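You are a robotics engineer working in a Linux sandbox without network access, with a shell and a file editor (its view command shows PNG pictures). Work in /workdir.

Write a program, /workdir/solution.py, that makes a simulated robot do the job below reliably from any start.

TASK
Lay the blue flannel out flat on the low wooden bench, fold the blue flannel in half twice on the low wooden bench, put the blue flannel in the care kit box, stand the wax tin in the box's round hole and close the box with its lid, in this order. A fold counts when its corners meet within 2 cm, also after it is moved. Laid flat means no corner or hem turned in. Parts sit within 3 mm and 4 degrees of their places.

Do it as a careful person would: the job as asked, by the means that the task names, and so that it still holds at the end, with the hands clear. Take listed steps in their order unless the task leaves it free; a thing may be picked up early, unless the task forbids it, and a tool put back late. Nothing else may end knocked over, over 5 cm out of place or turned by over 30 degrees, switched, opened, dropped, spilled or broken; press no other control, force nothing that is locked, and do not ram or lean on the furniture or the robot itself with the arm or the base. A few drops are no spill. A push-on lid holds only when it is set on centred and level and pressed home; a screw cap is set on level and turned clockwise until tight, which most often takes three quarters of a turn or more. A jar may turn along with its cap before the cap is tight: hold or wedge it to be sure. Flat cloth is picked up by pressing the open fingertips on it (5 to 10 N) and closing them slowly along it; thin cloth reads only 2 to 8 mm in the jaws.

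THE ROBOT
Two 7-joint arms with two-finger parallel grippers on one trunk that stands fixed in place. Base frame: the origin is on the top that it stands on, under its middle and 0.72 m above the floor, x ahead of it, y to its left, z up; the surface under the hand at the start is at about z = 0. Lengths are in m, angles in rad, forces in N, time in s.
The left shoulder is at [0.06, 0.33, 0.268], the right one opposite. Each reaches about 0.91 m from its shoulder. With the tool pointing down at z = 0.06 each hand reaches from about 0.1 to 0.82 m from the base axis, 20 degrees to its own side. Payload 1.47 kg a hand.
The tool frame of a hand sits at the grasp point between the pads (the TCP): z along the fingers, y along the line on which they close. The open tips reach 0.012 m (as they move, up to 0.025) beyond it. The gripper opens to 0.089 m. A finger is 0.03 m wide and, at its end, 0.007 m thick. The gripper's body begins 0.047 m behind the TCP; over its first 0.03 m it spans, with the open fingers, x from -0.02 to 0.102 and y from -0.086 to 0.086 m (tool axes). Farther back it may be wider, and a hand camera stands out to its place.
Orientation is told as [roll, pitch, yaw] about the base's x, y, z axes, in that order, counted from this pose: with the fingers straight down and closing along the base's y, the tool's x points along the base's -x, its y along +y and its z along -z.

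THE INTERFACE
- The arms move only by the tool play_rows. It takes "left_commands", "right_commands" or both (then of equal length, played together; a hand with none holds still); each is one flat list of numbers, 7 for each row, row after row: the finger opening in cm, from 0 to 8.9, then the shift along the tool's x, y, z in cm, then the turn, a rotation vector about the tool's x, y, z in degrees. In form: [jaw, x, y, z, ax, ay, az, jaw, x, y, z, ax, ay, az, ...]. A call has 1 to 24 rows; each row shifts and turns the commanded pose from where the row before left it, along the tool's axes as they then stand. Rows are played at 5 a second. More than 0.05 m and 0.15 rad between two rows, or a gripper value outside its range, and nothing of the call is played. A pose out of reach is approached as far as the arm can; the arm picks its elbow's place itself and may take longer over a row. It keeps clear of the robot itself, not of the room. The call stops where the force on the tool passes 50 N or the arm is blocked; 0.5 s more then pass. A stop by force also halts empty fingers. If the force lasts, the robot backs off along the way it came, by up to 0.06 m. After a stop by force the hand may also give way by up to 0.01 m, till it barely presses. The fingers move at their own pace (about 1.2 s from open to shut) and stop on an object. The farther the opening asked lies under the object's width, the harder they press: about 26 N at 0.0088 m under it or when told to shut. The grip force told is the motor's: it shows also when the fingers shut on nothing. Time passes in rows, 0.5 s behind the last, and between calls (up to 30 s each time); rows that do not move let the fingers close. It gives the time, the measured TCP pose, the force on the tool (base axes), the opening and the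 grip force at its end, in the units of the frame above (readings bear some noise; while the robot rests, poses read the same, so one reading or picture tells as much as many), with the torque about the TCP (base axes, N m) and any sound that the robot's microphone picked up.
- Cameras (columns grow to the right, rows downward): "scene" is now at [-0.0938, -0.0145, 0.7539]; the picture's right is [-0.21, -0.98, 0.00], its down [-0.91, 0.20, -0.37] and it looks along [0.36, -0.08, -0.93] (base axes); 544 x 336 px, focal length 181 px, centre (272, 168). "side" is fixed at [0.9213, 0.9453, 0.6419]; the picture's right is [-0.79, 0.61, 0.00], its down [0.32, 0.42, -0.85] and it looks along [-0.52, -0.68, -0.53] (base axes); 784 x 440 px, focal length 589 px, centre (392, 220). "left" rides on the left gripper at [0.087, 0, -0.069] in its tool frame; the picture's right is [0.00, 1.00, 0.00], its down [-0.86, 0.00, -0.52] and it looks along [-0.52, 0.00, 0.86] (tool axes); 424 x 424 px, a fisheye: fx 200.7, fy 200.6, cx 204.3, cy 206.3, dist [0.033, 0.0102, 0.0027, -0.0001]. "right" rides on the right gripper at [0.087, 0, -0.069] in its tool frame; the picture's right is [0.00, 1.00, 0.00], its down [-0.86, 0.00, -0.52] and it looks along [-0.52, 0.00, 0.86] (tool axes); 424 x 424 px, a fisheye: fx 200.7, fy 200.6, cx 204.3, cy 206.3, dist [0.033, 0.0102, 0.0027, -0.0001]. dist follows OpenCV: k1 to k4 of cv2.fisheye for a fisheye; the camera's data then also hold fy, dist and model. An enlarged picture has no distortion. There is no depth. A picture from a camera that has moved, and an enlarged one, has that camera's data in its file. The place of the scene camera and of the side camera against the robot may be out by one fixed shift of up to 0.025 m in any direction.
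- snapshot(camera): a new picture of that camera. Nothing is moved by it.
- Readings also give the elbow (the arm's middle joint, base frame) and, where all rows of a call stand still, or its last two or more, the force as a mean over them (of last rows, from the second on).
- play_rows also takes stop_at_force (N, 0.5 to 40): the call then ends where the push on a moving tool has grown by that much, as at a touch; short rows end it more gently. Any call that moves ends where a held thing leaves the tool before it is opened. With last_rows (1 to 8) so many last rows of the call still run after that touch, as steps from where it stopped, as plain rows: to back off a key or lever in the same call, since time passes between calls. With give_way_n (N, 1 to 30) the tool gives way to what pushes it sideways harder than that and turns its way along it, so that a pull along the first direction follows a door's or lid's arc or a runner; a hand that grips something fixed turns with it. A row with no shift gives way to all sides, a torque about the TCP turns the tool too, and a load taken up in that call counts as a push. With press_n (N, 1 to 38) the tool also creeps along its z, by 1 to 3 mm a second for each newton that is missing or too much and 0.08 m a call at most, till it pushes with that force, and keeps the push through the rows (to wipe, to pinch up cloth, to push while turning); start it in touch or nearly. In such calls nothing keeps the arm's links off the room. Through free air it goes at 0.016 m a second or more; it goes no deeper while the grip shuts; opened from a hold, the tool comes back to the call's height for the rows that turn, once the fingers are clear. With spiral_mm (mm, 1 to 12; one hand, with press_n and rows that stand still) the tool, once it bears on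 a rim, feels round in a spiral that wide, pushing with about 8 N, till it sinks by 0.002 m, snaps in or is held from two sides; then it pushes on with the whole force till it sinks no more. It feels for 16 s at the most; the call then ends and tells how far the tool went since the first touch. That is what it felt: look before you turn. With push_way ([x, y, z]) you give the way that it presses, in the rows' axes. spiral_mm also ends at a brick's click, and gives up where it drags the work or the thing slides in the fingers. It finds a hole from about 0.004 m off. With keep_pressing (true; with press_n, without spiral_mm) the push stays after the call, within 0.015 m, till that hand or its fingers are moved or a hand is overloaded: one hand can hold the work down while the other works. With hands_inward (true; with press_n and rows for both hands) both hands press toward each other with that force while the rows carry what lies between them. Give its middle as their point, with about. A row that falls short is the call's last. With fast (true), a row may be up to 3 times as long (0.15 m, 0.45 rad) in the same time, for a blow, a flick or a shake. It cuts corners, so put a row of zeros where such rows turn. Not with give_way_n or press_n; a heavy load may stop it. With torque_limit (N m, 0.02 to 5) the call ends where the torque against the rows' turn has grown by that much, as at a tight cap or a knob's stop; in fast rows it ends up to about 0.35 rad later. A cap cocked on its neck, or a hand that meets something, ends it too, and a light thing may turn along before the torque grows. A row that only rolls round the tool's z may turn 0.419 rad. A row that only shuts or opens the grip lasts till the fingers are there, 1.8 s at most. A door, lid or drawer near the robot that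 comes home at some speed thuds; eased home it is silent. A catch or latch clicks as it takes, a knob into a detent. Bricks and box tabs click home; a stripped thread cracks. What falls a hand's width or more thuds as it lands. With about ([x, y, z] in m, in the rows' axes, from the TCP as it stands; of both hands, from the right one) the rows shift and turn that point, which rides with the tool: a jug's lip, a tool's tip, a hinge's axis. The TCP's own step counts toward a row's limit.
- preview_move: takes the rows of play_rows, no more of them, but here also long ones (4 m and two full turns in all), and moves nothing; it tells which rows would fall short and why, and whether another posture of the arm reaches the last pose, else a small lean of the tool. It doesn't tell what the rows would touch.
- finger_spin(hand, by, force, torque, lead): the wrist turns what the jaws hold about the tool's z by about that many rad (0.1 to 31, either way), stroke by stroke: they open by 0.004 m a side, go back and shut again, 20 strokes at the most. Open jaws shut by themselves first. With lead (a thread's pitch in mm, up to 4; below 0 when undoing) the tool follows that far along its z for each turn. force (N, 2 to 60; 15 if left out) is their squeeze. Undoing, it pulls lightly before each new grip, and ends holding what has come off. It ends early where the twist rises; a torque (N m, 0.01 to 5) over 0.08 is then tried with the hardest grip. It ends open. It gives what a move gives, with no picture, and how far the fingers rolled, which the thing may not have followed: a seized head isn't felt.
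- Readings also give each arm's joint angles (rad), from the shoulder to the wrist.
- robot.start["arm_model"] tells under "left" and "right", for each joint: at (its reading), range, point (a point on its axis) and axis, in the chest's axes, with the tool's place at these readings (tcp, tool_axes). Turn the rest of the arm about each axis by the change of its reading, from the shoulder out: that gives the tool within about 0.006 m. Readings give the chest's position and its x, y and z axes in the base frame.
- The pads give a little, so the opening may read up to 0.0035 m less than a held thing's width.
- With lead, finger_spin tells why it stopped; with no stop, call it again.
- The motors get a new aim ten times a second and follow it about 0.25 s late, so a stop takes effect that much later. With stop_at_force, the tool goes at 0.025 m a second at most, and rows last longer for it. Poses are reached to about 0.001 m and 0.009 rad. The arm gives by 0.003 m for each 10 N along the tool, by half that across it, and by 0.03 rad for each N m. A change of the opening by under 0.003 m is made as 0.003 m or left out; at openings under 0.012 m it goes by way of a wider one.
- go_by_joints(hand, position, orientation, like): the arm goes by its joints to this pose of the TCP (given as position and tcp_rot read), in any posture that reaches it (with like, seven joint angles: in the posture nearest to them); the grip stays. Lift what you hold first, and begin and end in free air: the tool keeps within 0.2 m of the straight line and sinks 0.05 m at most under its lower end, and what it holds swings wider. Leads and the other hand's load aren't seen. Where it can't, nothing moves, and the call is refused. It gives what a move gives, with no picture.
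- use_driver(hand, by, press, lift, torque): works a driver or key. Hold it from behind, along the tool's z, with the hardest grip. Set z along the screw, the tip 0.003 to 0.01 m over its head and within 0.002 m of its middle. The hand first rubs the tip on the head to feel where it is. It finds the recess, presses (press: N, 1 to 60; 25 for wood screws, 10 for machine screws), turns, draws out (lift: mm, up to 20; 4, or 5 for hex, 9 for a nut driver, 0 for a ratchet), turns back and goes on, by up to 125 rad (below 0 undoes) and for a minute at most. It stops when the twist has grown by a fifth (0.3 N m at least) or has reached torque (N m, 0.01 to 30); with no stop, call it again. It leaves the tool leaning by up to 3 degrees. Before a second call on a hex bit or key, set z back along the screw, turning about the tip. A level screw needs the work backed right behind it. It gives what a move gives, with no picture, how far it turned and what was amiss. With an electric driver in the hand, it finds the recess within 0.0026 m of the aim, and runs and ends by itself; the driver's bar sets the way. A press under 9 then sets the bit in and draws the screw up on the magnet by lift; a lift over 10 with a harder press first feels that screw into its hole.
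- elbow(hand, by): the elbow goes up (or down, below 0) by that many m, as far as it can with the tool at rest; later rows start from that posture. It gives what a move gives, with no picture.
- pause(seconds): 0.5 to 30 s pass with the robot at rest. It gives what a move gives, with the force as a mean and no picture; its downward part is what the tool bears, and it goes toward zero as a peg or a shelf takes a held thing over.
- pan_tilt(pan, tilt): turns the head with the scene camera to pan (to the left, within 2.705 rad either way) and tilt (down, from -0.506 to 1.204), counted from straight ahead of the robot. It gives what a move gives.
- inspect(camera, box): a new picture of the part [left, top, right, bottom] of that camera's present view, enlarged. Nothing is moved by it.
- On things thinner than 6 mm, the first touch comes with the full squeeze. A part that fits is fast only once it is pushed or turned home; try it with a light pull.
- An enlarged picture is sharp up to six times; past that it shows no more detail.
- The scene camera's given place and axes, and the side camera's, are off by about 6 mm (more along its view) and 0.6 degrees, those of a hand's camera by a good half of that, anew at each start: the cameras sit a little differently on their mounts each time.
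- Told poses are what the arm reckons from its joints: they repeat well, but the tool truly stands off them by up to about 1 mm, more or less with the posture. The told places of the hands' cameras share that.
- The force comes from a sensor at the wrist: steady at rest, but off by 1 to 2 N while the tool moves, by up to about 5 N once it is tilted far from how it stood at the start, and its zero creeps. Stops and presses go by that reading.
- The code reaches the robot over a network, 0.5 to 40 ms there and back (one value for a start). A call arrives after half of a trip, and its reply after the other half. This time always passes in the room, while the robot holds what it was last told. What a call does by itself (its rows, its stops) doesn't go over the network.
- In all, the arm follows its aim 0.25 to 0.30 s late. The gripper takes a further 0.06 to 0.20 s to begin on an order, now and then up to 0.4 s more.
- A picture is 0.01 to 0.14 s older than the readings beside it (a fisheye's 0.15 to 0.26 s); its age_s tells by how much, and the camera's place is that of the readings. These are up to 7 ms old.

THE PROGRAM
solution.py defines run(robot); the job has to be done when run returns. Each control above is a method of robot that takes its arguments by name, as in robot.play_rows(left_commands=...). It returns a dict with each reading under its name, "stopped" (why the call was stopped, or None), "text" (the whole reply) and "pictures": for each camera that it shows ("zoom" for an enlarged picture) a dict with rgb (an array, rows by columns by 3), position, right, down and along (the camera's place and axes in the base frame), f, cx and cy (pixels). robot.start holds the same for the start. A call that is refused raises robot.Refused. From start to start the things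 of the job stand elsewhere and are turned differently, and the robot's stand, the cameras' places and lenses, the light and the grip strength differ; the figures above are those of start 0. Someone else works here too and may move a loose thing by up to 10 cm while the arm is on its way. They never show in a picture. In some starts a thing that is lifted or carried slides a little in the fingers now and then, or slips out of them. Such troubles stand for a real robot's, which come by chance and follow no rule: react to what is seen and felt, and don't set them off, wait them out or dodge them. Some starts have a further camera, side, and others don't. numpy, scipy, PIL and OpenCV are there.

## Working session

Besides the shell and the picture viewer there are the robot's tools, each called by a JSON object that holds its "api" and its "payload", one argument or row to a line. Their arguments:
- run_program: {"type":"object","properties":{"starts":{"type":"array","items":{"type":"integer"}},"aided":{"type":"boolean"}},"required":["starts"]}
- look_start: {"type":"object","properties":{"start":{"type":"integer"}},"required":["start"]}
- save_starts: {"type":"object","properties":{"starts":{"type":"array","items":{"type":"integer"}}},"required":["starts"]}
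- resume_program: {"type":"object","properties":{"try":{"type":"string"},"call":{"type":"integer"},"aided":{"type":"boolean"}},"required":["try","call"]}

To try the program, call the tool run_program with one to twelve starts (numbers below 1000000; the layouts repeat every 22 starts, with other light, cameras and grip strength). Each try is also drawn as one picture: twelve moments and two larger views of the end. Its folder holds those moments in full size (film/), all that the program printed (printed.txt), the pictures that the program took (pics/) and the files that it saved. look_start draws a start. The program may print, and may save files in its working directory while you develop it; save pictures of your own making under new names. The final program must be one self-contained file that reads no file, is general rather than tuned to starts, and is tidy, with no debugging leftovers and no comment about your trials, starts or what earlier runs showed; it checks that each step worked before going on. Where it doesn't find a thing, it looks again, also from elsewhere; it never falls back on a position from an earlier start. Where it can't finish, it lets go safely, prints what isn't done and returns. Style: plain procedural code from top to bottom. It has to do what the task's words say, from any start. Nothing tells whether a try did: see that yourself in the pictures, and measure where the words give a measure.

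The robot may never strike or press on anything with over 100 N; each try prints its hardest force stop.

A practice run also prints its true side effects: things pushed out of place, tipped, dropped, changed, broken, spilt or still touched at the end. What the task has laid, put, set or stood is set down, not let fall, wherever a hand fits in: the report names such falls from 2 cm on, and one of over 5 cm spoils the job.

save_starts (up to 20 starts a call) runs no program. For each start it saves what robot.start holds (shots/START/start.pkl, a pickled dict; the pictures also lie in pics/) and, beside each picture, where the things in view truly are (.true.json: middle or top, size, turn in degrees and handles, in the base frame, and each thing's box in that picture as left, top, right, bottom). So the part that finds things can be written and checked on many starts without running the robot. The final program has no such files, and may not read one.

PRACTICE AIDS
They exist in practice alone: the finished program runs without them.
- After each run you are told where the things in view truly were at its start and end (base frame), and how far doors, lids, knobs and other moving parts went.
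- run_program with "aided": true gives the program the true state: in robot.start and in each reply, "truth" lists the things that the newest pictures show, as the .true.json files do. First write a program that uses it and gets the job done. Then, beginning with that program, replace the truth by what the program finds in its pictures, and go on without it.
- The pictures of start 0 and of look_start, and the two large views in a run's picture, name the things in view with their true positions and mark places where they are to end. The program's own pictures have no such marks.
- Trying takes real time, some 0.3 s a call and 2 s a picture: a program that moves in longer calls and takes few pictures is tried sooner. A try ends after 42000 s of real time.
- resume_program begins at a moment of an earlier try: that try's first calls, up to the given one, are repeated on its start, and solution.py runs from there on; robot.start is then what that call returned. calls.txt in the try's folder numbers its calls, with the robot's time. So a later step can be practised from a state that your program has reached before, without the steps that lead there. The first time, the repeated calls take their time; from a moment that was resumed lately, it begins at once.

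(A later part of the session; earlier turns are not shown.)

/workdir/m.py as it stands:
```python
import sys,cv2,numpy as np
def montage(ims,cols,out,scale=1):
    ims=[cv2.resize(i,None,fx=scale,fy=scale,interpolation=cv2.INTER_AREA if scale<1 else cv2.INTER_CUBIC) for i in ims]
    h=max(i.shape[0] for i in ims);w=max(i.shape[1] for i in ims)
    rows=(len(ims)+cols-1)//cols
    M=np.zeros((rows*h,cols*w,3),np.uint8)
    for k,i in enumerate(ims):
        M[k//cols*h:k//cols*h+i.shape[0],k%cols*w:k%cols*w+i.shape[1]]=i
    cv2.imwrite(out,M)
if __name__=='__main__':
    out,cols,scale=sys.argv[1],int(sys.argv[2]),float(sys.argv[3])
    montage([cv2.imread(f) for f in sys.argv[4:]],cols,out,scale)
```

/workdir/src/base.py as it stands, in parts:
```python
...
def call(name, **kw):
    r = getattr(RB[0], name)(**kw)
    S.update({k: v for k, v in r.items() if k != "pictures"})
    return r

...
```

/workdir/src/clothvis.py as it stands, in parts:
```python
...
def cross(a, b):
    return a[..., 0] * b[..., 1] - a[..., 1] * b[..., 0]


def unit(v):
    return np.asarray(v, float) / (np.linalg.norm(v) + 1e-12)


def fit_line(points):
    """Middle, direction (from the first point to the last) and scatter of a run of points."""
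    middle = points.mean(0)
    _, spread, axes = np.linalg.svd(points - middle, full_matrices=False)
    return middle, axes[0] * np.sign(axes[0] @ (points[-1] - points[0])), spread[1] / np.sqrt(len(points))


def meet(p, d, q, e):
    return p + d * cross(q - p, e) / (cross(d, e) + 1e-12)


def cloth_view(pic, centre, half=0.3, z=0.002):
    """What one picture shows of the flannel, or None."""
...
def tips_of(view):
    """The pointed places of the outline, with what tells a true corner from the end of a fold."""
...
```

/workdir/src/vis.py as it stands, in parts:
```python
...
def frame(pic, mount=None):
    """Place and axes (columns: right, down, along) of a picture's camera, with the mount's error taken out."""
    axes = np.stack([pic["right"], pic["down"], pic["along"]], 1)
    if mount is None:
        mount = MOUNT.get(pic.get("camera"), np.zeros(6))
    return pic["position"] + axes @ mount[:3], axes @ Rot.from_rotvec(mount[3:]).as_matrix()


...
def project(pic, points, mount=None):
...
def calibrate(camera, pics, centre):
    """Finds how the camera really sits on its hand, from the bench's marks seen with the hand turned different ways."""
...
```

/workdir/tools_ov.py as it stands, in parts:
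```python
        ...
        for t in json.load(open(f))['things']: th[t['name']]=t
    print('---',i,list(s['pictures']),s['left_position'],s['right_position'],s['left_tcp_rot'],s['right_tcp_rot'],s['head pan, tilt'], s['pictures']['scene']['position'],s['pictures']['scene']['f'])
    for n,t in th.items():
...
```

View /workdir/v/a.png

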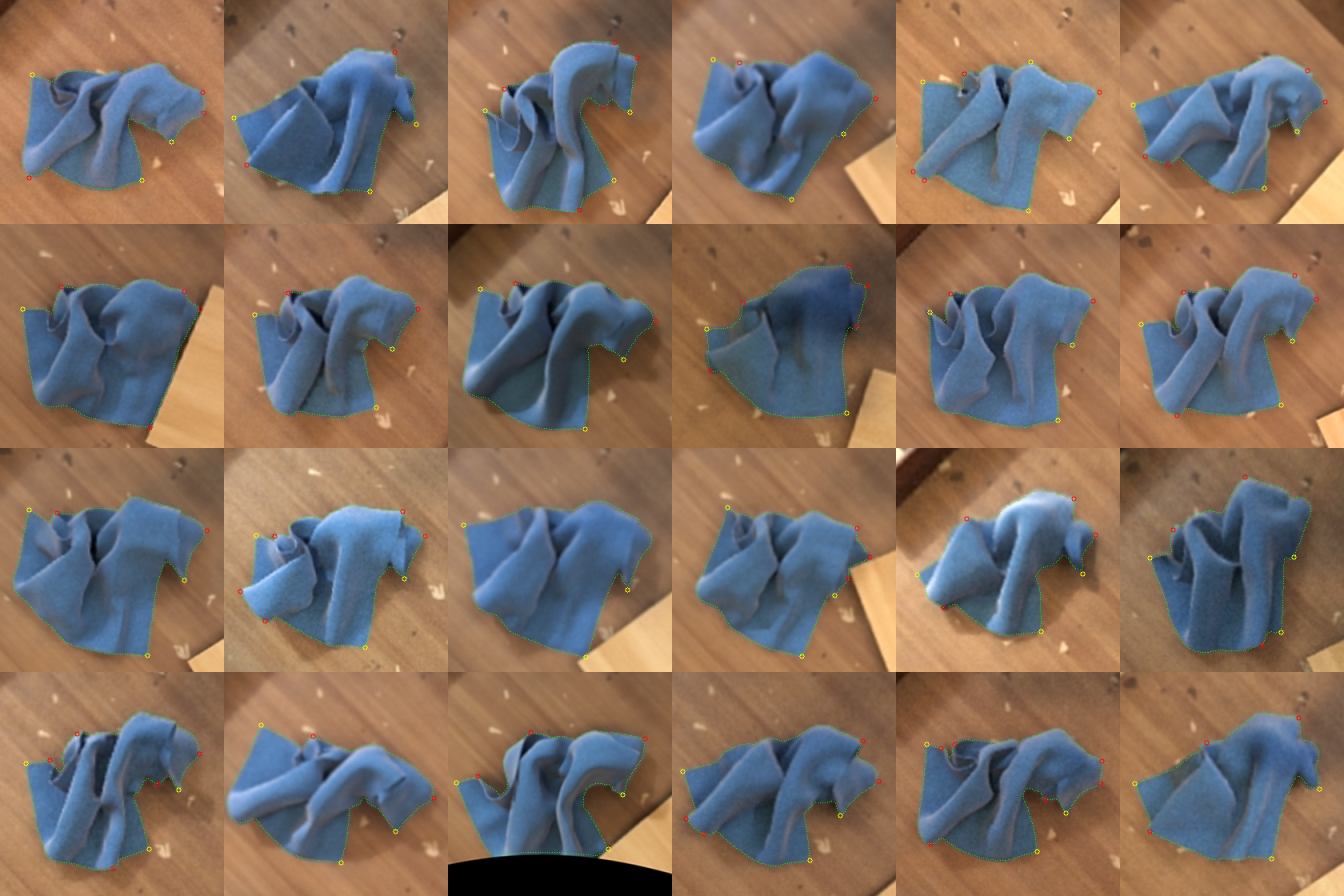

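```bash
cd /workdir/src; cat > head.py <<'E'
from itertools import combinations, product

import cv2
import numpy as np
from scipy.ndimage import gaussian_filter1d, map_coordinates, maximum_filter1d
from scipy.optimize import least_squares
from scipy.spatial.transform import Rotation as Rot

HALF_PX = 0.5
HANDS = ("left", "right")
SHOULDER = {"left": np.array([0.06, 0.33]), "right": np.array([0.06, -0.33])}
FINGERS_DOWN = np.diag([-1.0, 1.0, -1.0])
TIP = 0.025                      # the shut fingertips lie this far beyond the TCP
OPEN = 0.089
SIDE = 0.28                      # of the square flannel

ROBOT = {}                       # the robot and its newest readings
JAW = {"left": OPEN, "right": OPEN}


class Trouble(Exception):
    """A step that could not be finished."""
E
cat > motion.py <<'E'

# ---------------------------------------------------------------- moving
# A pose is [x, y, z, yaw, lean x, lean y, opening]: the place of the shut fingertips, the unwrapped turn about the
# vertical, a lean as a level rotation vector, and the finger opening.

def call(name, **arguments):
    reply = getattr(ROBOT["robot"], name)(**arguments)
    ROBOT.update(reply)
    return reply


def heading(angle):
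    return np.array([np.cos(angle), np.sin(angle)])


def angle_of(v):
    return np.arctan2(v[..., 1], v[..., 0])


def wrap(angle, period=2 * np.pi):
    return (angle + period / 2) % period - period / 2


def left_of(v):
    return np.stack([-v[..., 1], v[..., 0]], -1)


def pose(xy, z, yaw, jaw, toward=(0.0, 0.0)):
    """toward: the level direction that the wrist leans to, as long as the lean in rad."""
    return np.array([xy[0], xy[1], z, yaw, -toward[1], toward[0], jaw], float)


def tool_axes(p):
    return (Rot.from_rotvec([p[4], p[5], 0]) * Rot.from_euler("z", p[3])).as_matrix() @ FINGERS_DOWN


def measured(hand):
    axes = Rot.from_euler("xyz", ROBOT[hand + "_tcp_rot"]).as_matrix() @ FINGERS_DOWN
    tip = np.array(ROBOT[hand + "_position"]) + TIP * axes[:, 2]
    lean = np.cross([0, 0, 1.0], -axes[:, 2])
    lean = unit(lean) * np.arctan2(np.linalg.norm(lean), -axes[2, 2])
    upright = Rot.from_rotvec(-lean).as_matrix() @ axes @ FINGERS_DOWN
    wrist = ROBOT[hand + "_joint angles"][6] * (1 if hand == "left" else -1)
    about = angle_of(tip[:2] - SHOULDER[hand]) - np.pi + wrist
    return np.r_[tip, about + wrap(angle_of(upright[:2, 0]) - about), lean[:2], JAW[hand]]


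def changed(p, xy=None, z=None, yaw=None, jaw=None, toward=None):
    return pose(p[:2] if xy is None else xy, p[2] if z is None else z, p[3] if yaw is None else yaw,
                p[6] if jaw is None else jaw, (p[5], -p[4]) if toward is None else toward)


def play(tracks, **options):
    """Plays rows of poses, one list for each hand that moves."""
    rows = {}
    for hand, track in tracks.items():
        track = [measured(hand)] + list(track)
        axes = [tool_axes(p) for p in track]
        tcp = [p[:3] - TIP * a[:, 2] for p, a in zip(track, axes)]
        rows[hand] = [[np.clip(track[k + 1][6], 0, OPEN) * 100, *(axes[k].T @ (tcp[k + 1] - tcp[k]) * 100),
                       *Rot.from_matrix(axes[k].T @ axes[k + 1]).as_rotvec(degrees=True)] for k in range(len(track) - 1)]
    for first in range(0, len(rows[hand]), 24):
        part = {hand: np.round(r[first:first + 24], 4) for hand, r in rows.items()}
        reply = call("play_rows", **{hand + "_commands": r.ravel().tolist() for hand, r in part.items()}, **options)
        JAW.update({hand: r[-1, 0] / 100 for hand, r in part.items()})
        if reply["stopped"]:
            log("stopped", reply["stopped"])
            return reply["stopped"]
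    return None


def move(paths, step=0.04, turn=0.13, jaw_step=1.0, rest=0, **options):
    """Moves one hand or both through the given poses in straight lines; tells why it was stopped, if it was."""
    paths = {hand: np.vstack([measured(hand), path]) for hand, path in paths.items()}
    tracks = {hand: [] for hand in paths}
    steps = np.broadcast_to(step, len(next(iter(paths.values()))) - 1)
    for k, length in enumerate(steps):
        count = 1
        for path in paths.values():
            d = path[k + 1] - path[k]
            count = max(count, np.linalg.norm(d[:3]) / length, np.linalg.norm(d[3:6]) / turn, abs(d[6]) / jaw_step)
        count = int(np.ceil(count - 1e-6))
        for hand, path in paths.items():
            tracks[hand] += list(np.linspace(path[k], path[k + 1], count + 1)[1:])
    return play({hand: track + track[-1:] * rest for hand, track in tracks.items()}, **options)


def segment_gap(a, b, c, d):
    """Distance between the segments ab and cd; below zero where they cross."""
    def to_segment(p, s, t):
        along = np.clip(((p - s) * (t - s)).sum(-1) / (((t - s) ** 2).sum(-1) + 1e-12), 0, 1)
        return np.linalg.norm(p - s - along[..., None] * (t - s), axis=-1)
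    gap = np.minimum(np.minimum(to_segment(a, c, d), to_segment(b, c, d)), np.minimum(to_segment(c, a, b), to_segment(d, a, b)))
    crossing = (cross(b - a, c - a) * cross(b - a, d - a) < 0) & (cross(d - c, a - c) * cross(d - c, b - c) < 0)
    return np.where(crossing, -gap, gap)


def reach_room(hand, xy):
    """How far inside its upright working range a hand is at this place."""
    other = SHOULDER["right" if hand == "left" else "left"]
    out = np.linalg.norm(xy - SHOULDER[hand], axis=-1)
    return np.minimum(np.minimum(0.71 - out, out - 0.22), np.minimum(np.linalg.norm(xy - other, axis=-1), np.linalg.norm(xy, axis=-1)) - 0.16)


def pair_room(left, right):
    apart = segment_gap(SHOULDER["left"], left, SHOULDER["right"], right) - 0.10
    return np.minimum(np.minimum(reach_room("left", left), reach_room("right", right)), apart)


def hand_balls(hand, p):
    """Balls that enclose a hand and its forearm: centres and radii."""
    linkage = 0.025 + p[6] / 2
    local = np.array([[0, 0, -0.015, 0.02], [0, linkage, -0.06, 0.02], [0, -linkage, -0.06, 0.02], [0, 0.02, -0.1, 0.04],
                      [0, -0.02, -0.1, 0.04], [0, 0.02, -0.14, 0.04], [0, -0.02, -0.14, 0.04], [0, 0, -0.2, 0.047], [0, 0, -0.26, 0.05],
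                      [0.087, 0, -0.094, 0.022], [0.055, 0, -0.125, 0.015], [-0.04, 0, -0.125, 0.024]])
    centres = p[:3] + local[:, :3] @ tool_axes(p).T
    back = np.r_[SHOULDER[hand], 0.55] - centres[8]
    forearm = centres[8] + np.outer([0.076, 0.15, 0.22, 0.29], unit(back))
    return np.vstack([centres, forearm]), np.r_[local[:, 3], [0.058] * 4]


def hands_gap(left, right):
    (a, ra), (b, rb) = hand_balls("left", left), hand_balls("right", right)
    return (np.linalg.norm(a[:, None] - b[None], axis=-1) - ra[:, None] - rb[None]).min()


def way_gap(left, right):
    """The least gap between the hands along two paths that are followed together."""
    return min(hands_gap(a, b) for k in range(len(left) - 1)
               for a, b in zip(np.linspace(left[k], left[k + 1], 9), np.linspace(right[k], right[k + 1], 9)))


def wrist_room(hand, path):
    """How far the wrist stays from the ends of its turn along a path."""
    path = np.atleast_2d(path)
    turn = path[:, 3] - angle_of(path[:, :2] - SHOULDER[hand])
    return min(0.1 - turn.max(), turn.min() + 6.35)


def turned(path, by):
    return np.asarray(path) + [0, 0, 0, by, 0, 0, 0]


def best_turn(hand, path, period=np.pi):
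    """The path with the hand turned by whole periods so that the wrist has room and least to turn."""
    now = measured(hand)[3]
    choices = [turned(path, k * period) for k in range(-8, 9)]
    return min(choices, key=lambda c: abs(np.atleast_2d(c)[0, 3] - now) - 30 * min(wrist_room(hand, c) - 0.15, 0))


def best_turns(paths):
    """As best_turn for two hands, which also have to keep clear of each other; None where they can't."""
    choices = {hand: [c for c in (turned(paths[hand], k * np.pi) for k in range(-5, 6)) if wrist_room(hand, c) > -0.15] for hand in HANDS}
    best, least = None, np.inf
    for left, right in product(choices["left"], choices["right"]):
        gap = way_gap(left, right)
        cost = -300 * min(gap - 0.025, 0) + sum(abs(c[0, 3] - measured(hand)[3]) - 15 * min(wrist_room(hand, c) - 0.2, 0)
                                                for hand, c in zip(HANDS, (left, right)))
        if gap > 0.004 and cost < least:
            best, least = {"left": left, "right": right}, cost
    return best


def parked(hand, now):
    out = heading(0.25 if hand == "right" else 0.1)
    return pose(SHOULDER[hand] + 0.3 * out, 0.2, np.clip(now[3], -5.9, -0.2), now[6])


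def travel(goals, rest=0):
    """Brings empty hands to new poses, well above the bench and clear of each other."""
    now = {hand: measured(hand) for hand in HANDS}
    goal = {hand: np.asarray(goals.get(hand, now[hand])) for hand in HANDS}
    aside = {hand: parked(hand, now[hand]) for hand in HANDS}
    ready = {hand: changed(aside[hand], yaw=np.clip(goal[hand][3], -5.9, -0.2)) for hand in HANDS}
    routes = [([goal["left"]], [goal["right"]]),
              ([goal["left"], goal["left"]], [changed(goal["right"], xy=ready["right"][:2], z=0.2), goal["right"]]),
              ([now["left"], goal["left"], goal["left"]], [aside["right"], ready["right"], goal["right"]]),
              ([aside["left"], ready["left"], goal["left"], goal["left"]], [aside["right"], ready["right"], ready["right"], goal["right"]])]
    ends = min(hands_gap(now["left"], now["right"]), hands_gap(goal["left"], goal["right"]))
    left, right = max(routes, key=lambda r: min(way_gap([now["left"]] + r[0], [now["right"]] + r[1]), 0.03, ends - 0.002))
    paths = {hand: path for hand, path in zip(HANDS, (left, right)) if np.abs(np.array(path) - now[hand]).max() > 1e-6}
    if paths and move(paths, step=0.07, turn=0.35, rest=rest, fast=True):
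        raise Trouble("a hand was stopped on its way: " + ROBOT["stopped"])


def picture(camera, box=None):
    reply = call("snapshot", camera=camera) if box is None else call("inspect", camera=camera, box=[int(v) for v in box])
    pic = dict(reply["pictures"][camera if box is None else "zoom"], camera=camera)
    note_picture(pic)
    return pic


def look_pose(xy, height, yaw, ahead=None, aside=0.0, jaw=OPEN):
    """The pose that holds the hand's camera at this height with the place that far ahead of it and to its left."""
    ahead = 0.13 * height if ahead is None else ahead
    return pose(xy + (0.087 - ahead) * heading(yaw) - aside * left_of(heading(yaw)), height - 0.094, yaw, jaw)


def look_down(xy, height, yaw=None, **offsets):
    """A picture from the left hand above a place, with the right hand out of the way."""
    xy = np.asarray(xy, float)[:2]
    toward = angle_of(xy - SHOULDER["left"])
    yaw = np.clip(measured("left")[3] if yaw is None else yaw, toward - 5.8, toward - 0.45)
    travel({"left": look_pose(xy, height, yaw, **offsets), "right": parked("right", measured("right"))}, rest=2)
    return picture("left")
E
cat > devlog.py <<'E'

import pickle, time, traceback
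np.set_printoptions(precision=4, suppress=True, linewidth=200)
EVENTS = []
TAG = [""]
T0 = time.time()

def log(*a):
    with open("log.txt", "a") as f:
        print(f"[{ROBOT.get('clock', 0):6.1f} {time.time() - T0:5.0f}]", *a, file=f)

def note_picture(pic):
    EVENTS.append({"tag": TAG[0], "camera": pic["camera"], "position": pic["position"], "cx": pic["cx"], "clock": ROBOT["clock"], "truth": ROBOT.get("truth"),
                   "mount": {k: v.copy() for k, v in MOUNT.items()}, "pose": {h: measured(h) for h in HANDS}})
    pickle.dump(EVENTS, open("events.pkl", "wb"))

def truth(name):
    for e in [ROBOT] + EVENTS[::-1] + [ROBOT["robot"].start]:
        for t in e.get("truth") or []:
            if t["name"] == name:
                return t

def show(tag, *hands):
    for h in hands or HANDS:
        log(tag, h, measured(h), "F", ROBOT[h + "_wrist_force"], "w", ROBOT[h + "_grip_width"], ROBOT[h + "_grasp_force"], "q", ROBOT[h + "_joint angles"])

def spy(tag, point, size=0.2):
    start = ROBOT["robot"].start["pictures"]
    if "side" not in start:
        return
    TAG[0] = tag
    pic = start["side"]
    u, v = project(pic, point)
    r = size * pic["f"] / np.linalg.norm(point - pic["position"])
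    box = np.clip([u - r, v - r * 0.56, u + r, v + r * 0.56], 0, [784, 440, 784, 440])
    if box[2] - box[0] > 20 and box[3] - box[1] > 10:
        picture("side", box)
    t = truth("blue flannel")
    log(tag, "true", t["own_corners"], t["top_z"], t["lies_open"])
E
python3 - <<'E'
s=open('clothvis.py').read()
s+='''

def corners_of(view):
    """The four corners of a flannel that lies squarely, counter-clockwise, each from the two edges next to it."""
    line = view["outline"]
    rough = cv2.boxPoints(cv2.minAreaRect((line * 1000).astype(np.float32))).astype(float) / 1000
    if cross(rough[1] - rough[0], rough[2] - rough[1]) < 0:
        rough = rough[::-1]
    corners = []
    for k in range(4):
        ways = [unit(rough[(k + 1) % 4] - rough[k]), unit(rough[k - 1] - rough[k])]
        edges = []
        for way, inward in (ways, ways[::-1]):
            along, inside = (line - rough[k]) @ way, (line - rough[k]) @ inward
            near = (along > 0.018) & (along < 0.07) & (inside < np.minimum(0.8 * along, 0.035))
            edges.append(fit_line(line[near])[:2] if near.sum() > 15 else (rough[k], way))
        point = meet(*edges[0], *edges[1])
        corners.append(point if np.linalg.norm(point - rough[k]) < 0.05 else rough[k])
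    return np.array(corners)
'''
open('clothvis.py','w').write(s)
E
cat > plan.py <<'E'

# ---------------------------------------------------------------- where to work

def rectangle(centre, yaw, size):
    """Corners, counter-clockwise."""
    a, b = heading(yaw) * size[0] / 2, left_of(heading(yaw)) * size[1] / 2
    return np.asarray(centre)[:2] + np.array([a + b, b - a, -a - b, a - b])


def outside(shape, other):
    """How far the points of other lie beyond the best-parting edge of a convex, counter-clockwise shape."""
    edges = np.roll(shape, -1, -2) - shape
    edges = edges / np.linalg.norm(edges, axis=-1, keepdims=True)
    return cross(other[..., None, :, :] - shape[..., :, None, :], edges[..., :, None, :]).min(-1).max(-1)


def shapes_gap(a, b):
    return np.maximum(outside(a, b), outside(b, a))


def fold_plans(corners):
    """The ways to fold a square twice: (room, first, second); each fold gives from and to for the left and the right hand."""
    plans = []
    for shift, way in product(range(4), (1, -1)):
        a, b, c, d = (corners[..., (shift + way * k) % 4, :] for k in range(4))
        first = ((a, d), (b, c))
        for open_side, back in product((0, 1), (0, 1)):
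            ends = [(c, d), ((b + c) / 2, (a + d) / 2)]
            second = tuple(e[::-1] if back else e for e in (ends[open_side], ends[1 - open_side]))
            inset = [lambda p: p + 0.06 * ((a + c) / 2 - p)][0]
            room = np.min([pair_room(inset(fold[0][k]), inset(fold[1][k])) for fold in (first, second) for k in (0, 1)], 0)
            plans.append((np.minimum(room, reach_room("left", inset(second[open_side][1]))), first, second))
    return plans


def work_place(things, trailing):
    """Where to lay the flannel: its middle and the direction from the right hand to the left. trailing is +1 where the
    flannel is to lie to the left of that direction, else -1. The bench is known to reach as far as the things on it."""
    bases = [rectangle(SHOULDER[hand], 0, (0.13, 0.13)) for hand in HANDS] + [rectangle((0, 0), 0, (0.18, 0.12))]
    bench = cv2.convexHull(np.vstack(things + bases).astype(np.float32))[:, 0].astype(float)
    x, y, yaw = (g.ravel() for g in np.meshgrid(np.arange(0.24, 0.56, 0.01), np.arange(-0.3, 0.31, 0.01), np.radians(np.arange(0, 181, 7.5))))
    centre, across = np.stack([x, y], 1), heading(yaw).T * SIDE / 2
    back = left_of(across)
    square = centre[:, None] + np.stack([across + back, back - across, -across - back, across - back], 1)
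    swept = square.copy()
    swept[:, slice(0, 2) if trailing > 0 else slice(2, 4)] += (trailing * back * 0.03 / (SIDE / 2))[:, None]
    edges = np.roll(bench, -1, 0) - bench
    room = (cross(edges[:, None], swept[:, None] - bench[:, None]) / np.linalg.norm(edges, axis=1)[:, None]).min((1, 2)) + 0.02
    for thing in things + bases:
        room = np.minimum(room, shapes_gap(swept, thing))
    keep = np.argsort(-room)[:4000]
    centre, across, back, square, room, yaw = centre[keep], across[keep], trailing * back[keep], square[keep], room[keep], yaw[keep]
    arms = np.min([pair_room(centre + 0.9 * across + k * back, centre - 0.9 * across + k * back) for k in (1.2, -0.9)], 0)
    arms = np.minimum(arms, np.max([plan[0] for plan in fold_plans(square)], 0))
    best = (np.minimum(room, arms + 0.015) + 0.1 * np.minimum(arms, 0.05) + 0.1 * np.minimum(room, 0.05)).argmax()
    log("work place", centre[best], np.degrees(yaw[best]), "room", room[best], "arms", arms[best])
    return centre[best], heading(yaw[best])
E
cd ..; cat > dev.py <<'E'
import glob,json,sys,pickle,os,time
from m import montage
for _f in ('head','vis','clothvis','motion','plan','rigid'):
    if os.path.exists(f'/workdir/src/{_f}.py'): exec(open(f'/workdir/src/{_f}.py').read())
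np.set_printoptions(precision=4,suppress=True,linewidth=170)
def log(*a): print(*a)
def loadpic(f,camera=None):
    p=json.load(open(f.replace('.png','.json')))
    for k in('position','right','down','along'):p[k]=np.array(p[k])
    p['rgb']=cv2.imread(f)[...,::-1].copy()
    p['camera']=camera or f.split('_')[-1][:-4]
    return p
def load(i):
    s=pickle.load(open(f'/workdir/shots/{i}/start.pkl','rb'));th={}
    for f in glob.glob(f'/workdir/shots/{i}/pics/*.true.json'):
        for t in json.load(open(f))['things']: th[t['name']]=t
    for k,p in s['pictures'].items(): p['camera']=k
    return s,th
def events(d):
    ev=pickle.load(open(glob.glob(d+'/**/events.pkl',recursive=True)[0],'rb'))
    fs=[f for f in sorted(glob.glob(d+'/pics/*.png')) if not os.path.basename(f).startswith('000_')]
    fs=fs[-len(ev):] if len(fs)>len(ev) and 'resum' in d else fs
    for e,f in zip(ev,fs): e['file']=f
    return ev
def evpic(e):
    MOUNT.update(e['mount']); return loadpic(e['file'],e['camera'])
def etruth(e,name):
    for t in e['truth'] or []:
        if t['name']==name: return t
def disp(im): return np.ascontiguousarray(np.clip(im,0,255).astype(np.uint8)[::-1,::-1,::-1])
def dpx(c,half,P,cell=0.001): return (int(round((c[1]+half-P[1])/cell-.5)),int(round((c[0]+half-P[0])/cell-.5)))
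def label(im,t):
    im=np.ascontiguousarray(im); cv2.putText(im,t,(3,16),0,.55,(0,0,0),3); cv2.putText(im,t,(3,16),0,.55,(255,255,255),1); return im
E
python3 - <<'E'
exec(open('/workdir/dev.py').read())
for i in range(22):
    s,th=load(i)
    b=np.array(th['care kit box inside']['top'][:2])+[-.0248,.0248]; l=th['maple box lid']
    things=[rectangle(b,np.pi/4,(.212,.282)),rectangle(l['centre'],np.radians(l['yaw']),(.212,.282)),rectangle(th['red wax tin']['centre'],0,(.052,.052))]
    t=time.time(); print(i,'L~%.3f'%np.sqrt(cloth_view(s['pictures']['right'],th['blue flannel']['centre'],z=.015)['area']/th['blue flannel']['lies_open']),end=' '); work_place(things,-1)
print(time.time()-t); work_place(things,1)
E
```

```text
0 L~0.282 work place [0.41 0.03] 45.0 room 0.05177093835396071 arms 0.031600000000000045
1 L~0.290 work place [0.38 0.17] 37.5 room 0.030992629587241846 arms 0.016576219902474598
2 L~0.292 work place [0.4 0.1] 52.50000000000001 room 0.04484235723352481 arms 0.030232421779374796
3 L~0.295 work place [0.41 0.15] 37.5 room 0.018056211726377072 arms 0.007590341151173408
4 L~0.286 work place [0.34 0.16] 45.0 room 0.05032104315761787 arms 0.03159999999999999
5 L~0.281 work place [0.32 0.15] 45.0 room 0.02957799436049323 arms 0.03159999999999999
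6 L~0.282 work place [0.35 0.14] 59.99999999999999 room 0.032969198186047995 arms 0.022047380873020828
7 L~0.282 work place [0.38 0.09] 52.50000000000001 room 0.06605556066912127 arms 0.03160000000000002
8 L~0.287 work place [0.4 0.1] 52.50000000000001 room 0.043516564007507585 arms 0.030232421779374796
9 L~0.284 work place [0.34 0.18] 45.0 room 0.03150584774331366 arms 0.016961118066518427
10 L~0.286 work place [0.31 0.16] 45.0 room 0.03671303042248515 arms 0.021609106588436844
11 L~0.284 work place [0.35 0.16] 59.99999999999999 room 0.019534169343503528 arms 0.009020596397246505
12 L~0.294 work place [0.39 0.12] 52.50000000000001 room 0.03623801853565557 arms 0.020392929051567865
13 L~0.294 work place [0.41 0.02] 135.0 room 0.0553209795546986 arms 0.031600000000000045
14 L~0.289 work place [0.41 0.13] 37.5 room 0.0316002705200759 arms 0.02039792585497835
15 L~0.287 work place [0.31 0.2 ] 52.50000000000001 room 0.01813058136244111 arms 0.005694593889693844
16 L~0.292 work place [0.37 0.12] 52.50000000000001 room 0.0486180953818206 arms 0.03160000000000002
17 L~0.297 work place [0.45 0.09] 37.5 room 0.023733869490842115 arms 0.012392754769355752
18 L~0.282 work place [0.35 0.13] 37.5 room 0.07595505560573368 arms 0.03160000000000002
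19 L~0.284 work place [0.37 0.11] 37.5 room 0.07550963271189977 arms 0.03160000000000002
20 L~0.260 work place [0.33 0.15] 45.0 room 0.027081876809385744 arms 0.03159999999999999
21 L~0.293 work place [0.35 0.14] 37.5 room 0.07277696632108271 arms 0.03160000000000002
0.5514121055603027
work place [0.42 0.03] 45.0 room 0.05309046983586474 arms 0.031600000000000045
```

```bash
cd /workdir/src; cat > clothact.py <<'E'

# ---------------------------------------------------------------- handling the flannel

def width(hand):
    return ROBOT[hand + "_grip_width"]


def pinch(grips, press=7, rows=6):
    """Presses the open fingertips on the cloth and shuts them along it. grips: for each hand, its pose before and after."""
    travel({hand: changed(g[0], z=0.1) for hand, g in grips.items()})
    if move({hand: [changed(g[0], z=0.02), changed(g[0], z=0.02)] for hand, g in grips.items()}, step=0.03):
        return False
    move({hand: g[0] for hand, g in grips.items()}, step=0.005)
    for hand in grips:
        show("before pinch", hand)
    tracks = {}
    for hand, (before, after) in grips.items():
        z = measured(hand)[2]
        tracks[hand] = [changed(before, z=z)] * 4 + list(np.linspace(changed(before, z=z), changed(after, z=z), rows + 1)[1:])
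    try:
        play(tracks, press_n=press)
    except ROBOT["robot"].Refused as e:
        log("refused", e)
        for hand in tracks:
            play({hand: tracks[hand]}, press_n=press)
    for hand in grips:
        show("pinched", hand)
    if min(ROBOT[hand + "_grasp_force"] for hand in grips) < 18:
        call("pause", seconds=0.5)
    return True


def hem_grip(point, inward, opening, outer, tilt=0.0):
    """A pinch across a hem: the inner finger stays, the outer one, which starts that far inside the hem, sweeps up to it."""
    yaw = angle_of(inward) - np.pi / 2
    return [pose(point + inward * (outer + opening / 2), 0.007, yaw, opening, -tilt * inward),
            pose(point + inward * (outer + opening - 0.002), 0.007, yaw, 0.0)]


def let_go(paths, opening=0.035):
    """Opens the fingers where the paths end and draws the hands up."""
    move({hand: changed(path[-1], jaw=opening) for hand, path in paths.items()}, rest=1)


def spread(tips, things):
    """Takes the flannel by two corners, pulls its edge straight and lays it out."""
    left, right = (tips[hand]["point"] for hand in HANDS)
    across = unit(left - right)
    trailing = 1 if cross(across, tips["body"] - (left + right) / 2) > 0 else -1
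    centre, along = work_place(things, trailing)
    back = trailing * left_of(along)
    inset, drag, apart = V["inset"], 0.045, max(np.linalg.norm(left - right) - 0.02, 0.16)
    line = centre - back * (SIDE / 2 - 0.012)
    start = line + back * (SIDE - 0.012 + drag)
    paths = {}
    for hand, sign in zip(HANDS, (1, -1)):
        tip = tips[hand]
        point, yaw = tip["point"] + inset * tip["inward"], angle_of(tip["inward"])
        to_other = angle_of(-sign * across) - yaw
        end_yaw = yaw + wrap(to_other) + wrap(angle_of(along) - angle_of(across)) - sign * trailing * V["splay"]
        paths[hand] = [pose(point, 0.007, yaw, V["heap_w"]), pose(point, 0.007, yaw, 0), pose(point, 0.12, yaw, 0),
                       pose(start + sign * along * apart / 2, SIDE + 0.04, end_yaw, 0),
                       pose(start + sign * along * 0.125, SIDE + 0.04, end_yaw, 0), pose(line + sign * along * 0.125, 0.01, end_yaw, 0)]
    paths = best_turns(paths)
    log("paths", paths)
    pinch({hand: path[:2] for hand, path in paths.items()})
    spy("heap pinch", np.r_[(left + right) / 2, 0.03], 0.16)
    move({hand: path[2:4] for hand, path in paths.items()}, step=[0.03, 0.04])
    show("up")
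    move({hand: changed(paths[hand][3], xy=start + sign * along * 0.21) for hand, sign in zip(HANDS, (1, -1))}, step=0.01, stop_at_force=2.5)
    show("taut")
    half = np.linalg.norm(measured("left")[:2] - measured("right")[:2]) / 2 - 0.003
    log("span", 2 * half)
    spy("taut", np.r_[start, 0.2], 0.32)
    for hand, sign in zip(HANDS, (1, -1)):
        top, side = paths[hand][3], sign * along * half
        paths[hand] = [changed(top, xy=start + side, z=SIDE + 0.005), changed(top, xy=line + back * drag + side, z=0.025),
                       changed(top, xy=line + side, z=0.008)]
    move(paths, step=0.03)
    show("laid")
    spy("laid", np.r_[centre, 0.03], 0.25)
    let_go(paths)
    move({hand: changed(path[-1], xy=path[-1][:2] - 0.02 * back, z=0.1, jaw=JAW[hand]) for hand, path in paths.items()})
    spy("laid free", np.r_[centre, 0.03], 0.25)
    return centre


def fold(plan, opening, outer, lateral, tilt, lean, land):
    """Carries an edge of the flannel, held at both ends, over to the opposite edge."""
    held = outer + opening
    paths = {}
    for hand, (source, target), (other_source, other_target) in zip(HANDS, plan, plan[::-1]):
        way, edge = unit(target - source), unit(other_source - source)
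        inward = left_of(edge) * np.sign(cross(edge, way))
        grip = hem_grip(source + lateral * edge, inward, opening, outer, tilt)
        begin, end = grip[1][:2], target + lateral * unit(other_target - target) - held * way
        run = np.linalg.norm(end - begin)
        arc = [(0.0, 0.012), (0.4, 0.4 * run), (0.6, 0.4 * run), (0.95, land + 0.012), (1.0, land)]
        paths[hand] = grip + [changed(grip[1], xy=begin + s * (end - begin), z=z, toward=lean * way * min(s / 0.6, 1)) for s, z in arc]
    paths = best_turns(paths)
    log("gap", way_gap(paths["left"], paths["right"]), [wrist_room(h, paths[h]) for h in HANDS])
    pinch({hand: path[:2] for hand, path in paths.items()})
    mid = (paths["left"][0][:3] + paths["right"][0][:3]) / 2
    move({hand: path[2:4] for hand, path in paths.items()}, step=0.02)
    show("carried")
    spy("fold top", (paths["left"][3][:3] + paths["right"][3][:3]) / 2 - [0, 0, 0.03], 0.2)
    move({hand: path[4:] for hand, path in paths.items()}, step=0.02)
    show("landed")
    spy("fold landed", (paths["left"][-1][:3] + paths["right"][-1][:3]) / 2, 0.18)
    let_go(paths)
    move({hand: changed(path[-1], xy=path[-1][:2] + 0.03 * way, z=0.1, jaw=JAW[hand], toward=(0, 0)) for hand, path in paths.items()}, step=0.03)
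    spy("fold free", (paths["left"][-1][:3] + paths["right"][-1][:3]) / 2, 0.18)
E
cat > e3.py <<'E'

V = {}
ORDER = XORDER

def survey(centre):
    pics = []
    y0 = angle_of(centre - SHOULDER["left"]) - 0.4
    TAG[0] = "survey"
    for k, (ahead, aside, height) in enumerate(((0.08, 0.07, 0.33), (0.05, -0.07, 0.28), (0.03, 0.07, 0.27), (0.09, -0.07, 0.33))):
        pics.append(look_down(centre, height, y0 - 0.9 * k, ahead=ahead, aside=aside))
    calibrate("left", pics, centre)
    return pics

def true_tips(pic, which):
    t = truth("blue flannel")
    view = cloth_view(pic, t["centre"])
    found = tips_of(view)
    out = {"body": view["centre"]}
    for hand, k in zip(HANDS, which):
        c = np.array(t["own_corners"][k])
        near = min(found, key=lambda tip: np.linalg.norm(tip["point"] - c[:2]))
        log("tip", k, c, near)
        ok = np.linalg.norm(near["point"] - c[:2]) < 0.015
        out[hand] = {"point": c[:2], "inward": near["inward"] if ok else unit(view["centre"] - c[:2])}
    return out

def look(centre, height, tag):
    TAG[0] = tag
    pic = look_down(centre, height)
    view = cloth_view(pic, centre)
    c = corners_of(view)
    t = truth("blue flannel")
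    oc = np.array(t["own_corners"])
    log(tag, "corners", c.tolist(), "sides", np.linalg.norm(c - np.roll(c, 1, 0), axis=1), "area", view["area"], view["whole"], "true", t["own_corners"], t["lies_open"], t["top_z"])
    d = np.linalg.norm(oc[:, None] - oc[None], axis=-1)
    print(tag, (np.sort(d[np.triu_indices(4, 1)]) * 1000).round(), t["lies_open"], t["top_z"])
    return pic, view, c

def run(robot):
    ROBOT.update(robot.start, robot=robot)
    k = int(np.argmin(np.linalg.norm(np.array(ORDER) - robot.start["left_position"], axis=1)))
    V.update(inset=(0.012, 0.018)[k % 2], heap_w=(0.03, 0.04)[k // 2 % 2], splay=(0.78, 0.3)[k // 6])
    f1 = [(0.025, 0.004), (0.03, -0.005), (0.04, 0.004)][k % 3] + (0.008, 0.0, (0.0, 0.4)[k // 3 % 2], 0.007)
    f2 = [(0.035, -0.005, 0.005, 0.08), (0.035, 0.006, 0.005, 0.0), (0.035, -0.005, 0.005, 0.0), (0.045, -0.005, 0.005, 0.08)][k % 4] + ((0.0, 0.4)[k // 6], 0.012)
    carry = ["diag", "across", "side"][k // 4]
    print(k, V, f1, f2, carry); log(k, V, f1, f2, carry)
    try:
        inside = np.array(truth("care kit box inside")["top"][:2])
        lid = truth("maple box lid")
        things = [rectangle(inside + [-.0248, .0248], np.pi / 4, (.212, .282)), rectangle(lid["centre"], np.radians(lid["yaw"]), (.212, .282)), rectangle(truth("red wax tin")["centre"], 0, (.052, .052))]
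        pics = survey(np.array(truth("blue flannel")["centre"][:2]))
        pic = pics[2]
        for attempt in range(2):
            centre = spread(true_tips(pic, (2, 3)), things)
            pic, view, c = look(centre, 0.38, "flat")
            if truth("blue flannel")["lies_open"] > 0.95:
                break
        _, first, second = max(fold_plans(c), key=lambda p: p[0])
        fold(first, *f1)
        pic, view, c = look(np.mean(second, (0, 1)), 0.36, "fold1")
        second = [[c[np.linalg.norm(c - p, axis=1).argmin()] for p in pair] for pair in second]
        fold(second, *f2)
        ends = np.array([second[0][1], second[1][1]])
        pic, view, c = look(0.75 * ends.mean(0) + 0.25 * (second[0][0] + second[1][0]) / 2, 0.25, "fold2")
        free = np.array(truth("blue flannel")["own_corners"])[:, :2].mean(0)
        j = np.linalg.norm(c - free, axis=1).argmin()
        mid = c.mean(0)
        if carry == "side":
            other = c[np.linalg.norm(c - ends[np.linalg.norm(ends - free, axis=1).argmax()], axis=1).argmin()]
            point = (c[j] + other) / 2
            n, depth, final = unit(mid - point), 0.14, heading(-np.pi / 4)
            grip = hem_grip(point, n, 0.04, -0.005, 0.08); held = 0.035
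        else:
            point = c[j]
            n, depth, final = unit(mid - point), 0.198, heading(0)
            if carry == "diag":
                grip = hem_grip(point, n, 0.045, -0.003, 0.08); held = 0.042
            else:
                grip = [pose(point + n * 0.022, 0.008, angle_of(n), j_) for j_ in (0.06, 0)]; held = 0.022
        hang = depth - held
        end = inside - final * (depth / 2 - held) + heading(np.pi / 4) * (0.008 if carry != "side" else 0)
        options = []
        for extra in (-1, 0, 1):
            yaw = grip[1][3] + wrap(angle_of(final) - angle_of(n)) + 2 * np.pi * extra
            path = grip + [changed(grip[1], z=0.02), changed(grip[1], xy=grip[1][:2] + n * hang * 0.8, z=hang), changed(grip[1], xy=grip[1][:2] + n * hang * 0.8, z=hang + 0.075),
                           pose(end + final * (hang + 0.015), hang + 0.075, yaw, 0, -0.45 * final), pose(end + final * (hang + 0.015), hang + 0.015, yaw, 0, -0.45 * final),
                           pose(end + final * 0.025, 0.04, yaw, 0, -0.15 * final), pose(end, 0.018, yaw, 0)]
            path = best_turn("left", path)
            options.append((min(wrist_room("left", path), 0.1) * 30 - abs(yaw - grip[1][3]), extra, path))
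        path = max(options)[2]
        log("carry path", path, wrist_room("left", path))
        pinch({"left": path[:2]})
        move({"left": path[2:5]}, step=0.025)
        show("hanging", "left")
        spy("hanging", path[4][:3] - [0, 0, 0.07], 0.2)
        move({"left": path[5]}, step=0.035)
        show("over box", "left")
        spy("over box", path[5][:3] - [0, 0, 0.1], 0.25)
        move({"left": path[6:]}, step=0.02)
        show("in box", "left")
        spy("in box", np.r_[inside, 0.03], 0.18)
        let_go({"left": path}, 0.025)
        move({"left": changed(path[-1], z=0.12, jaw=0.025)}, step=0.03)
        spy("in box free", np.r_[inside, 0.03], 0.18)
        look(inside, 0.27, "boxed")
    except Exception:
        print(traceback.format_exc()[-500:])
    print("real", round(time.time() - T0))
E
cat > ../build.py <<'E'
import sys,pickle,ast
main=sys.argv[1]; starts=[int(a) for a in sys.argv[2:]]
import os
parts=['head','devlog','vis','clothvis','motion','plan']+[p for p in ('rigid','clothact','rigidact') if os.path.exists(f'/workdir/src/{p}.py')]+[main]
s='\n'.join(open(f'/workdir/src/{p}.py').read() for p in parts)
s=s.replace('XORDER',str([pickle.load(open(f'/workdir/shots/{i}/start.pkl','rb'))['left_position'] for i in starts]))
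ast.parse(s); open('/workdir/solution.py','w').write(s)
E
cat > ../mock.py <<'E'
"""Kinematic stand-in for the robot: checks row limits and lets the code paths run (pictures are the start's)."""
import sys,pickle,numpy as np,glob,json,os
from scipy.spatial.transform import Rotation as Rot
R0=np.diag([-1.,1,-1])
class Mock:
    class Refused(Exception): pass
    def __init__(s,i):
        s.start=pickle.load(open(f'/workdir/shots/{i}/start.pkl','rb')); th={}
        for f in glob.glob(f'/workdir/shots/{i}/pics/*.true.json'):
            for t in json.load(open(f))['things']: th[t['name']]=t
        s.start['truth']=list(th.values()); s.r={k:v for k,v in s.start.items() if k!='pictures'}
    def play_rows(s,fast=False,**k):
        for h in('left','right'):
            if h+'_commands' not in k: continue
            rows=np.array(k[h+'_commands']).reshape(-1,7); assert len(rows)<=24
            p=np.array(s.r[h+'_position']);R=Rot.from_euler('xyz',s.r[h+'_tcp_rot']).as_matrix()@R0
            q=list(s.r[h+'_joint angles']); sh=np.array([.06,.33 if h=='left' else -.33])
            for r in rows:
                m=3 if fast else 1
                assert np.linalg.norm(r[1:4])<=5*m and np.radians(np.linalg.norm(r[4:]))<=.15*m and 0<=r[0]<=8.9,r
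                a0=np.arctan2(*(p[:2]-sh)[::-1]); p=p+R@r[1:4]/100;R=R@Rot.from_rotvec(r[4:],degrees=True).as_matrix()
                q[6]+=(-np.radians(r[6])-(np.arctan2(*(p[:2]-sh)[::-1])-a0))*(1 if h=='left' else -1)
            s.r[h+'_position']=list(p);s.r[h+'_tcp_rot']=list(Rot.from_matrix(R@R0).as_euler('xyz'));s.r[h+'_joint angles']=q
            s.r[h+'_grip_width']=max(rows[-1,0]/100,.002);s.r[h+'_grasp_force']=25
        s.r['clock']+=len(rows)*.2+.5
        return dict(s.r,pictures={})
    def pause(s,seconds): return dict(s.r,pictures={})
    def pan_tilt(s,**k): return dict(s.r,pictures={})
    def snapshot(s,camera): return dict(s.r,pictures={camera:s.start['pictures']['right' if camera=='left' else camera]})
    def inspect(s,camera,box): return dict(s.r,pictures={'zoom':s.start['pictures'][camera]})
if __name__=='__main__':
    os.makedirs('/tmp/mock',exist_ok=True);os.chdir('/tmp/mock')
    for i in sys.argv[1:]:
        if os.path.exists('log.txt'): os.remove('log.txt')
        g={};exec(open('/workdir/solution.py').read(),g);m=Mock(int(i));g['run'](m);print(i,'clock',m.r['clock'])
E
cd ..; python3 build.py e3 0 1 2 3 4 5 7 8 10 11 12 13; python3 mock.py 0 4 12; cut -c1-200 /tmp/mock/log.txt | head -24
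```

```text
0 {'inset': 0.012, 'heap_w': 0.03, 'splay': 0.78} (0.025, 0.004, 0.008, 0.0, 0.0, 0.007) (0.035, -0.005, 0.005, 0.08, 0.0, 0.012) diag
flat [ 60. 109. 125. 145. 192. 195.] 0.28 0.056
flat [ 60. 109. 125. 145. 192. 195.] 0.28 0.056
Traceback (most recent call last):
  File "<string>", line 751, in run
  File "<string>", line 680, in fold
TypeError: 'NoneType' object is not subscriptable

real 2
0 clock 47.2
4 {'inset': 0.012, 'heap_w': 0.03, 'splay': 0.78} (0.03, -0.005, 0.008, 0.0, 0.4, 0.007) (0.035, -0.005, 0.005, 0.08, 0.0, 0.012) across
flat [101. 109. 137. 185. 196. 206.] 0.3 0.057
flat [101. 109. 137. 185. 196. 206.] 0.3 0.057
fold1 [101. 109. 137. 185. 196. 206.] 0.3 0.057
Traceback (most recent call last):
  File "<string>", line 754, in run
  File "<string>", line 680, in fold
TypeError: 'NoneType' object is not subscriptable

real 2
4 clock 62.9
10 {'inset': 0.012, 'heap_w': 0.04, 'splay': 0.3} (0.03, -0.005, 0.008, 0.0, 0.4, 0.007) (0.035, -0.005, 0.005, 0.0, 0.4, 0.012) side
flat [102. 114. 123. 184. 205. 222.] 0.34 0.051
flat [102. 114. 123. 184. 205. 222.] 0.34 0.051
fold1 [102. 114. 123. 184. 205. 222.] 0.34 0.051
Traceback (most recent call last):
  File "<string>", line 754, in run
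  File "<string>", line 680, in fold
TypeError: 'NoneType' object is not subscriptable

real 2
12 clock 65.5
[   0.0     0] 10 {'inset': 0.012, 'heap_w': 0.04, 'splay': 0.3} (0.03, -0.005, 0.008, 0.0, 0.4, 0.007) (0.035, -0.005, 0.005, 0.0, 0.4, 0.012) side
[   8.4     0] calibration 594 594 0.00796535809365062 [-0.     -0.0957  0.1579  0.0842  0.0521  0.0313]
[   8.4     0] tip 2 [0.523 0.118 0.016] {'point': array([0.5327, 0.1275]), 'inward': array([-0.9191, -0.394 ]), 'angle': np.float64(71.15903668788394), 'blunt': np.float64(0.0025386318983163657), 'st
[   8.4     0] tip 3 [ 0.35  -0.02   0.002] {'point': array([ 0.3505, -0.0204]), 'inward': array([0.7706, 0.6373]), 'angle': np.float64(91.88330058925682), 'blunt': np.float64(0.0014986836548323073), 
[   8.4     1] work place [0.39 0.12] 52.50000000000001 room 0.03623801853565557 arms 0.020392929051567865
[   8.4     1] paths {'left': array([[ 0.512 ,  0.1133,  0.007 , -2.7366,  0.    ,  0.    ,  0.04  ],
       [ 0.512 ,  0.1133,  0.007 , -2.7366,  0.    ,  0.    ,  0.    ],
       [ 0.512 ,  0.1133,  0.12  , -2.7366,  0.    ,  0.    ,  0.    ],
       [ 0.598 ,  0.0872,  0.32  , -1.9253,  0.    ,  0.    ,  0.    ],
       [ 0.6129,  0.1065,  0.32  , -1.9253,  0.    ,  0.    ,  0.    ],
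       [ 0.3645,  0.2971,  0.01  , -1.9253,  0.    ,  0.    ,  0.    ]]), 'right': array([[ 0.3592, -0.0124,  0.007 , -2.4506,  0.    ,  0.    ,  0.04  ],
       [ 0.3592, -0.0124,  0.007 , -2.4506,  0.    ,  0.    ,  0.    ],
       [ 0.3592, -0.0124,  0.12  , -2.4506,  0.    ,  0.    ,  0.    ],
       [ 0.4755, -0.0725,  0.32  , -2.5253,  0.    ,  0.    ,  0.    ],
       [ 0.4607, -0.0918,  0.32  , -2.5253,  0.    ,  0.    ,  0.    ],
       [ 0.2124,  0.0988,  0.01  , -2.5253,  0.    ,  0.    ,  0.    ]])}
[  12.7     1] before pinch left [ 0.512   0.1133  0.007  -2.7366 -0.      0.      0.04  ] F [-0.1, 0.0, 0.0] w 0.04 25 q [1.14, -0.942, -0.609, 2.231, -0.489, 1.737, np.float64(1.4632704486684363)]
[  12.7     1] before pinch right [ 0.3592 -0.0124  0.007  -2.4506  0.     -0.      0.04  ] F [0.2, -0.2, 0.2] w 0.04 25 q [0.531, 0.171, 0.192, 1.609, -0.033, 1.365, np.float64(0.1472505308257945)]
[  15.2     1] pinched left [ 0.512   0.1133  0.007  -2.7366  0.      0.      0.    ] F [-0.1, 0.0, 0.0] w 0.002 25 q [1.14, -0.942, -0.609, 2.231, -0.489, 1.737, np.float64(1.4632672016693262)]
[  15.2     1] pinched right [ 0.3592 -0.0124  0.007  -2.4506  0.     -0.      0.    ] F [0.2, -0.2, 0.2] w 0.002 25 q [0.531, 0.171, 0.192, 1.609, -0.033, 1.365, np.float64(0.1472522761550465)]
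[  15.2     1] heap pinch true [[0.439, -0.069, 0.006], [0.533, -0.004, 0.002], [0.523, 0.118, 0.016], [0.35, -0.02, 0.002]] 0.051 0.34
[  17.9     1] up left [ 0.598   0.0872  0.32   -1.9253  0.      0.      0.    ] F [-0.1, 0.0, 0.0] w 0.002 25 q [1.14, -0.942, -0.609, 2.231, -0.489, 1.737, np.float64(2.251263485687856)]
[  17.9     1] up right [ 0.4755 -0.0725  0.32   -2.5253  0.     -0.      0.    ] F [0.2, -0.2, 0.2] w 0.002 25 q [0.531, 0.171, 0.192, 1.609, -0.033, 1.365, np.float64(-0.03839700652785474)]
[  20.6     1] taut left [ 0.6646  0.174   0.32   -1.9253  0.      0.      0.    ] F [-0.1, 0.0, 0.0] w 0.002 25 q [1.14, -0.942, -0.609, 2.231, -0.489, 1.737, np.float64(2.0799389920724214)]
```

```bash
cd /workdir; python3 - <<'E'
s=open('src/plan.py').read()
s=s.replace('''    arms = np.minimum(arms, np.max(''','''    for hand, sign in zip(HANDS, (1, -1)):
        arms = np.minimum(arms, 0.645 - np.linalg.norm(centre + 0.9 * sign * across + 1.3 * back - SHOULDER[hand], axis=1))
    arms = np.minimum(arms, np.max(''')
open('src/plan.py','w').write(s)
s=open('src/clothact.py').read()
s=s.replace("SIDE + 0.04","SIDE + 0.025")
open('src/clothact.py','w').write(s)
E
python3 build.py e3 0 1 2 3 4 5 7 8 10 11 12 13
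cat > t_fold.py <<'E'
import os,numpy as np
from mock import Mock
os.chdir('/tmp/mock')
for i in range(22):
    g={};exec(open('/workdir/solution.py').read(),g);m=Mock(i);g['ROBOT'].update(m.start,robot=m)
    out=[]
    g['log']=lambda *a: out.append(a) if a[0] in('gap','work place') else None
    g['spy']=lambda *a:None
    t=g['truth'];rect=g['rectangle']
    inside = np.array(t("care kit box inside")["top"][:2]);lid = t("maple box lid")
    things = [rect(inside + [-.0248, .0248], np.pi / 4, (.212, .282)), rect(lid["centre"], np.radians(lid["yaw"]), (.212, .282)), rect(t("red wax tin")["centre"], 0, (.052, .052))]
    c,al=g['work_place'](things,-1)
    sq=rect(c,g['angle_of'](al),(.28,.28))
    r,f,s=max(g['fold_plans'](sq),key=lambda p:p[0])
    g['fold'](f,.03,0,.008,0,.4,.007); g['fold'](s,.035,0,.005,0.08,.4,.012)
    print(i,out[0][1],'%.0f room %.3f arms %.3f'%(out[0][2],out[0][4],out[0][6]),*['| gap %.3f wr %.2f %.2f'%(o[1],*o[2]) for o in out[1:]])
E
python3 t_fold.py
```

```text
Traceback (most recent call last):
  File "/workdir/t_fold.py", line 15, in <module>
    g['fold'](f,.03,0,.008,0,.4,.007); g['fold'](s,.035,0,.005,0.08,.4,.012)
                                       ~~~~~~~~~^^^^^^^^^^^^^^^^^^^^^^^^^^^^
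  File "<string>", line 682, in fold
TypeError: 'NoneType' object is not subscriptable
```

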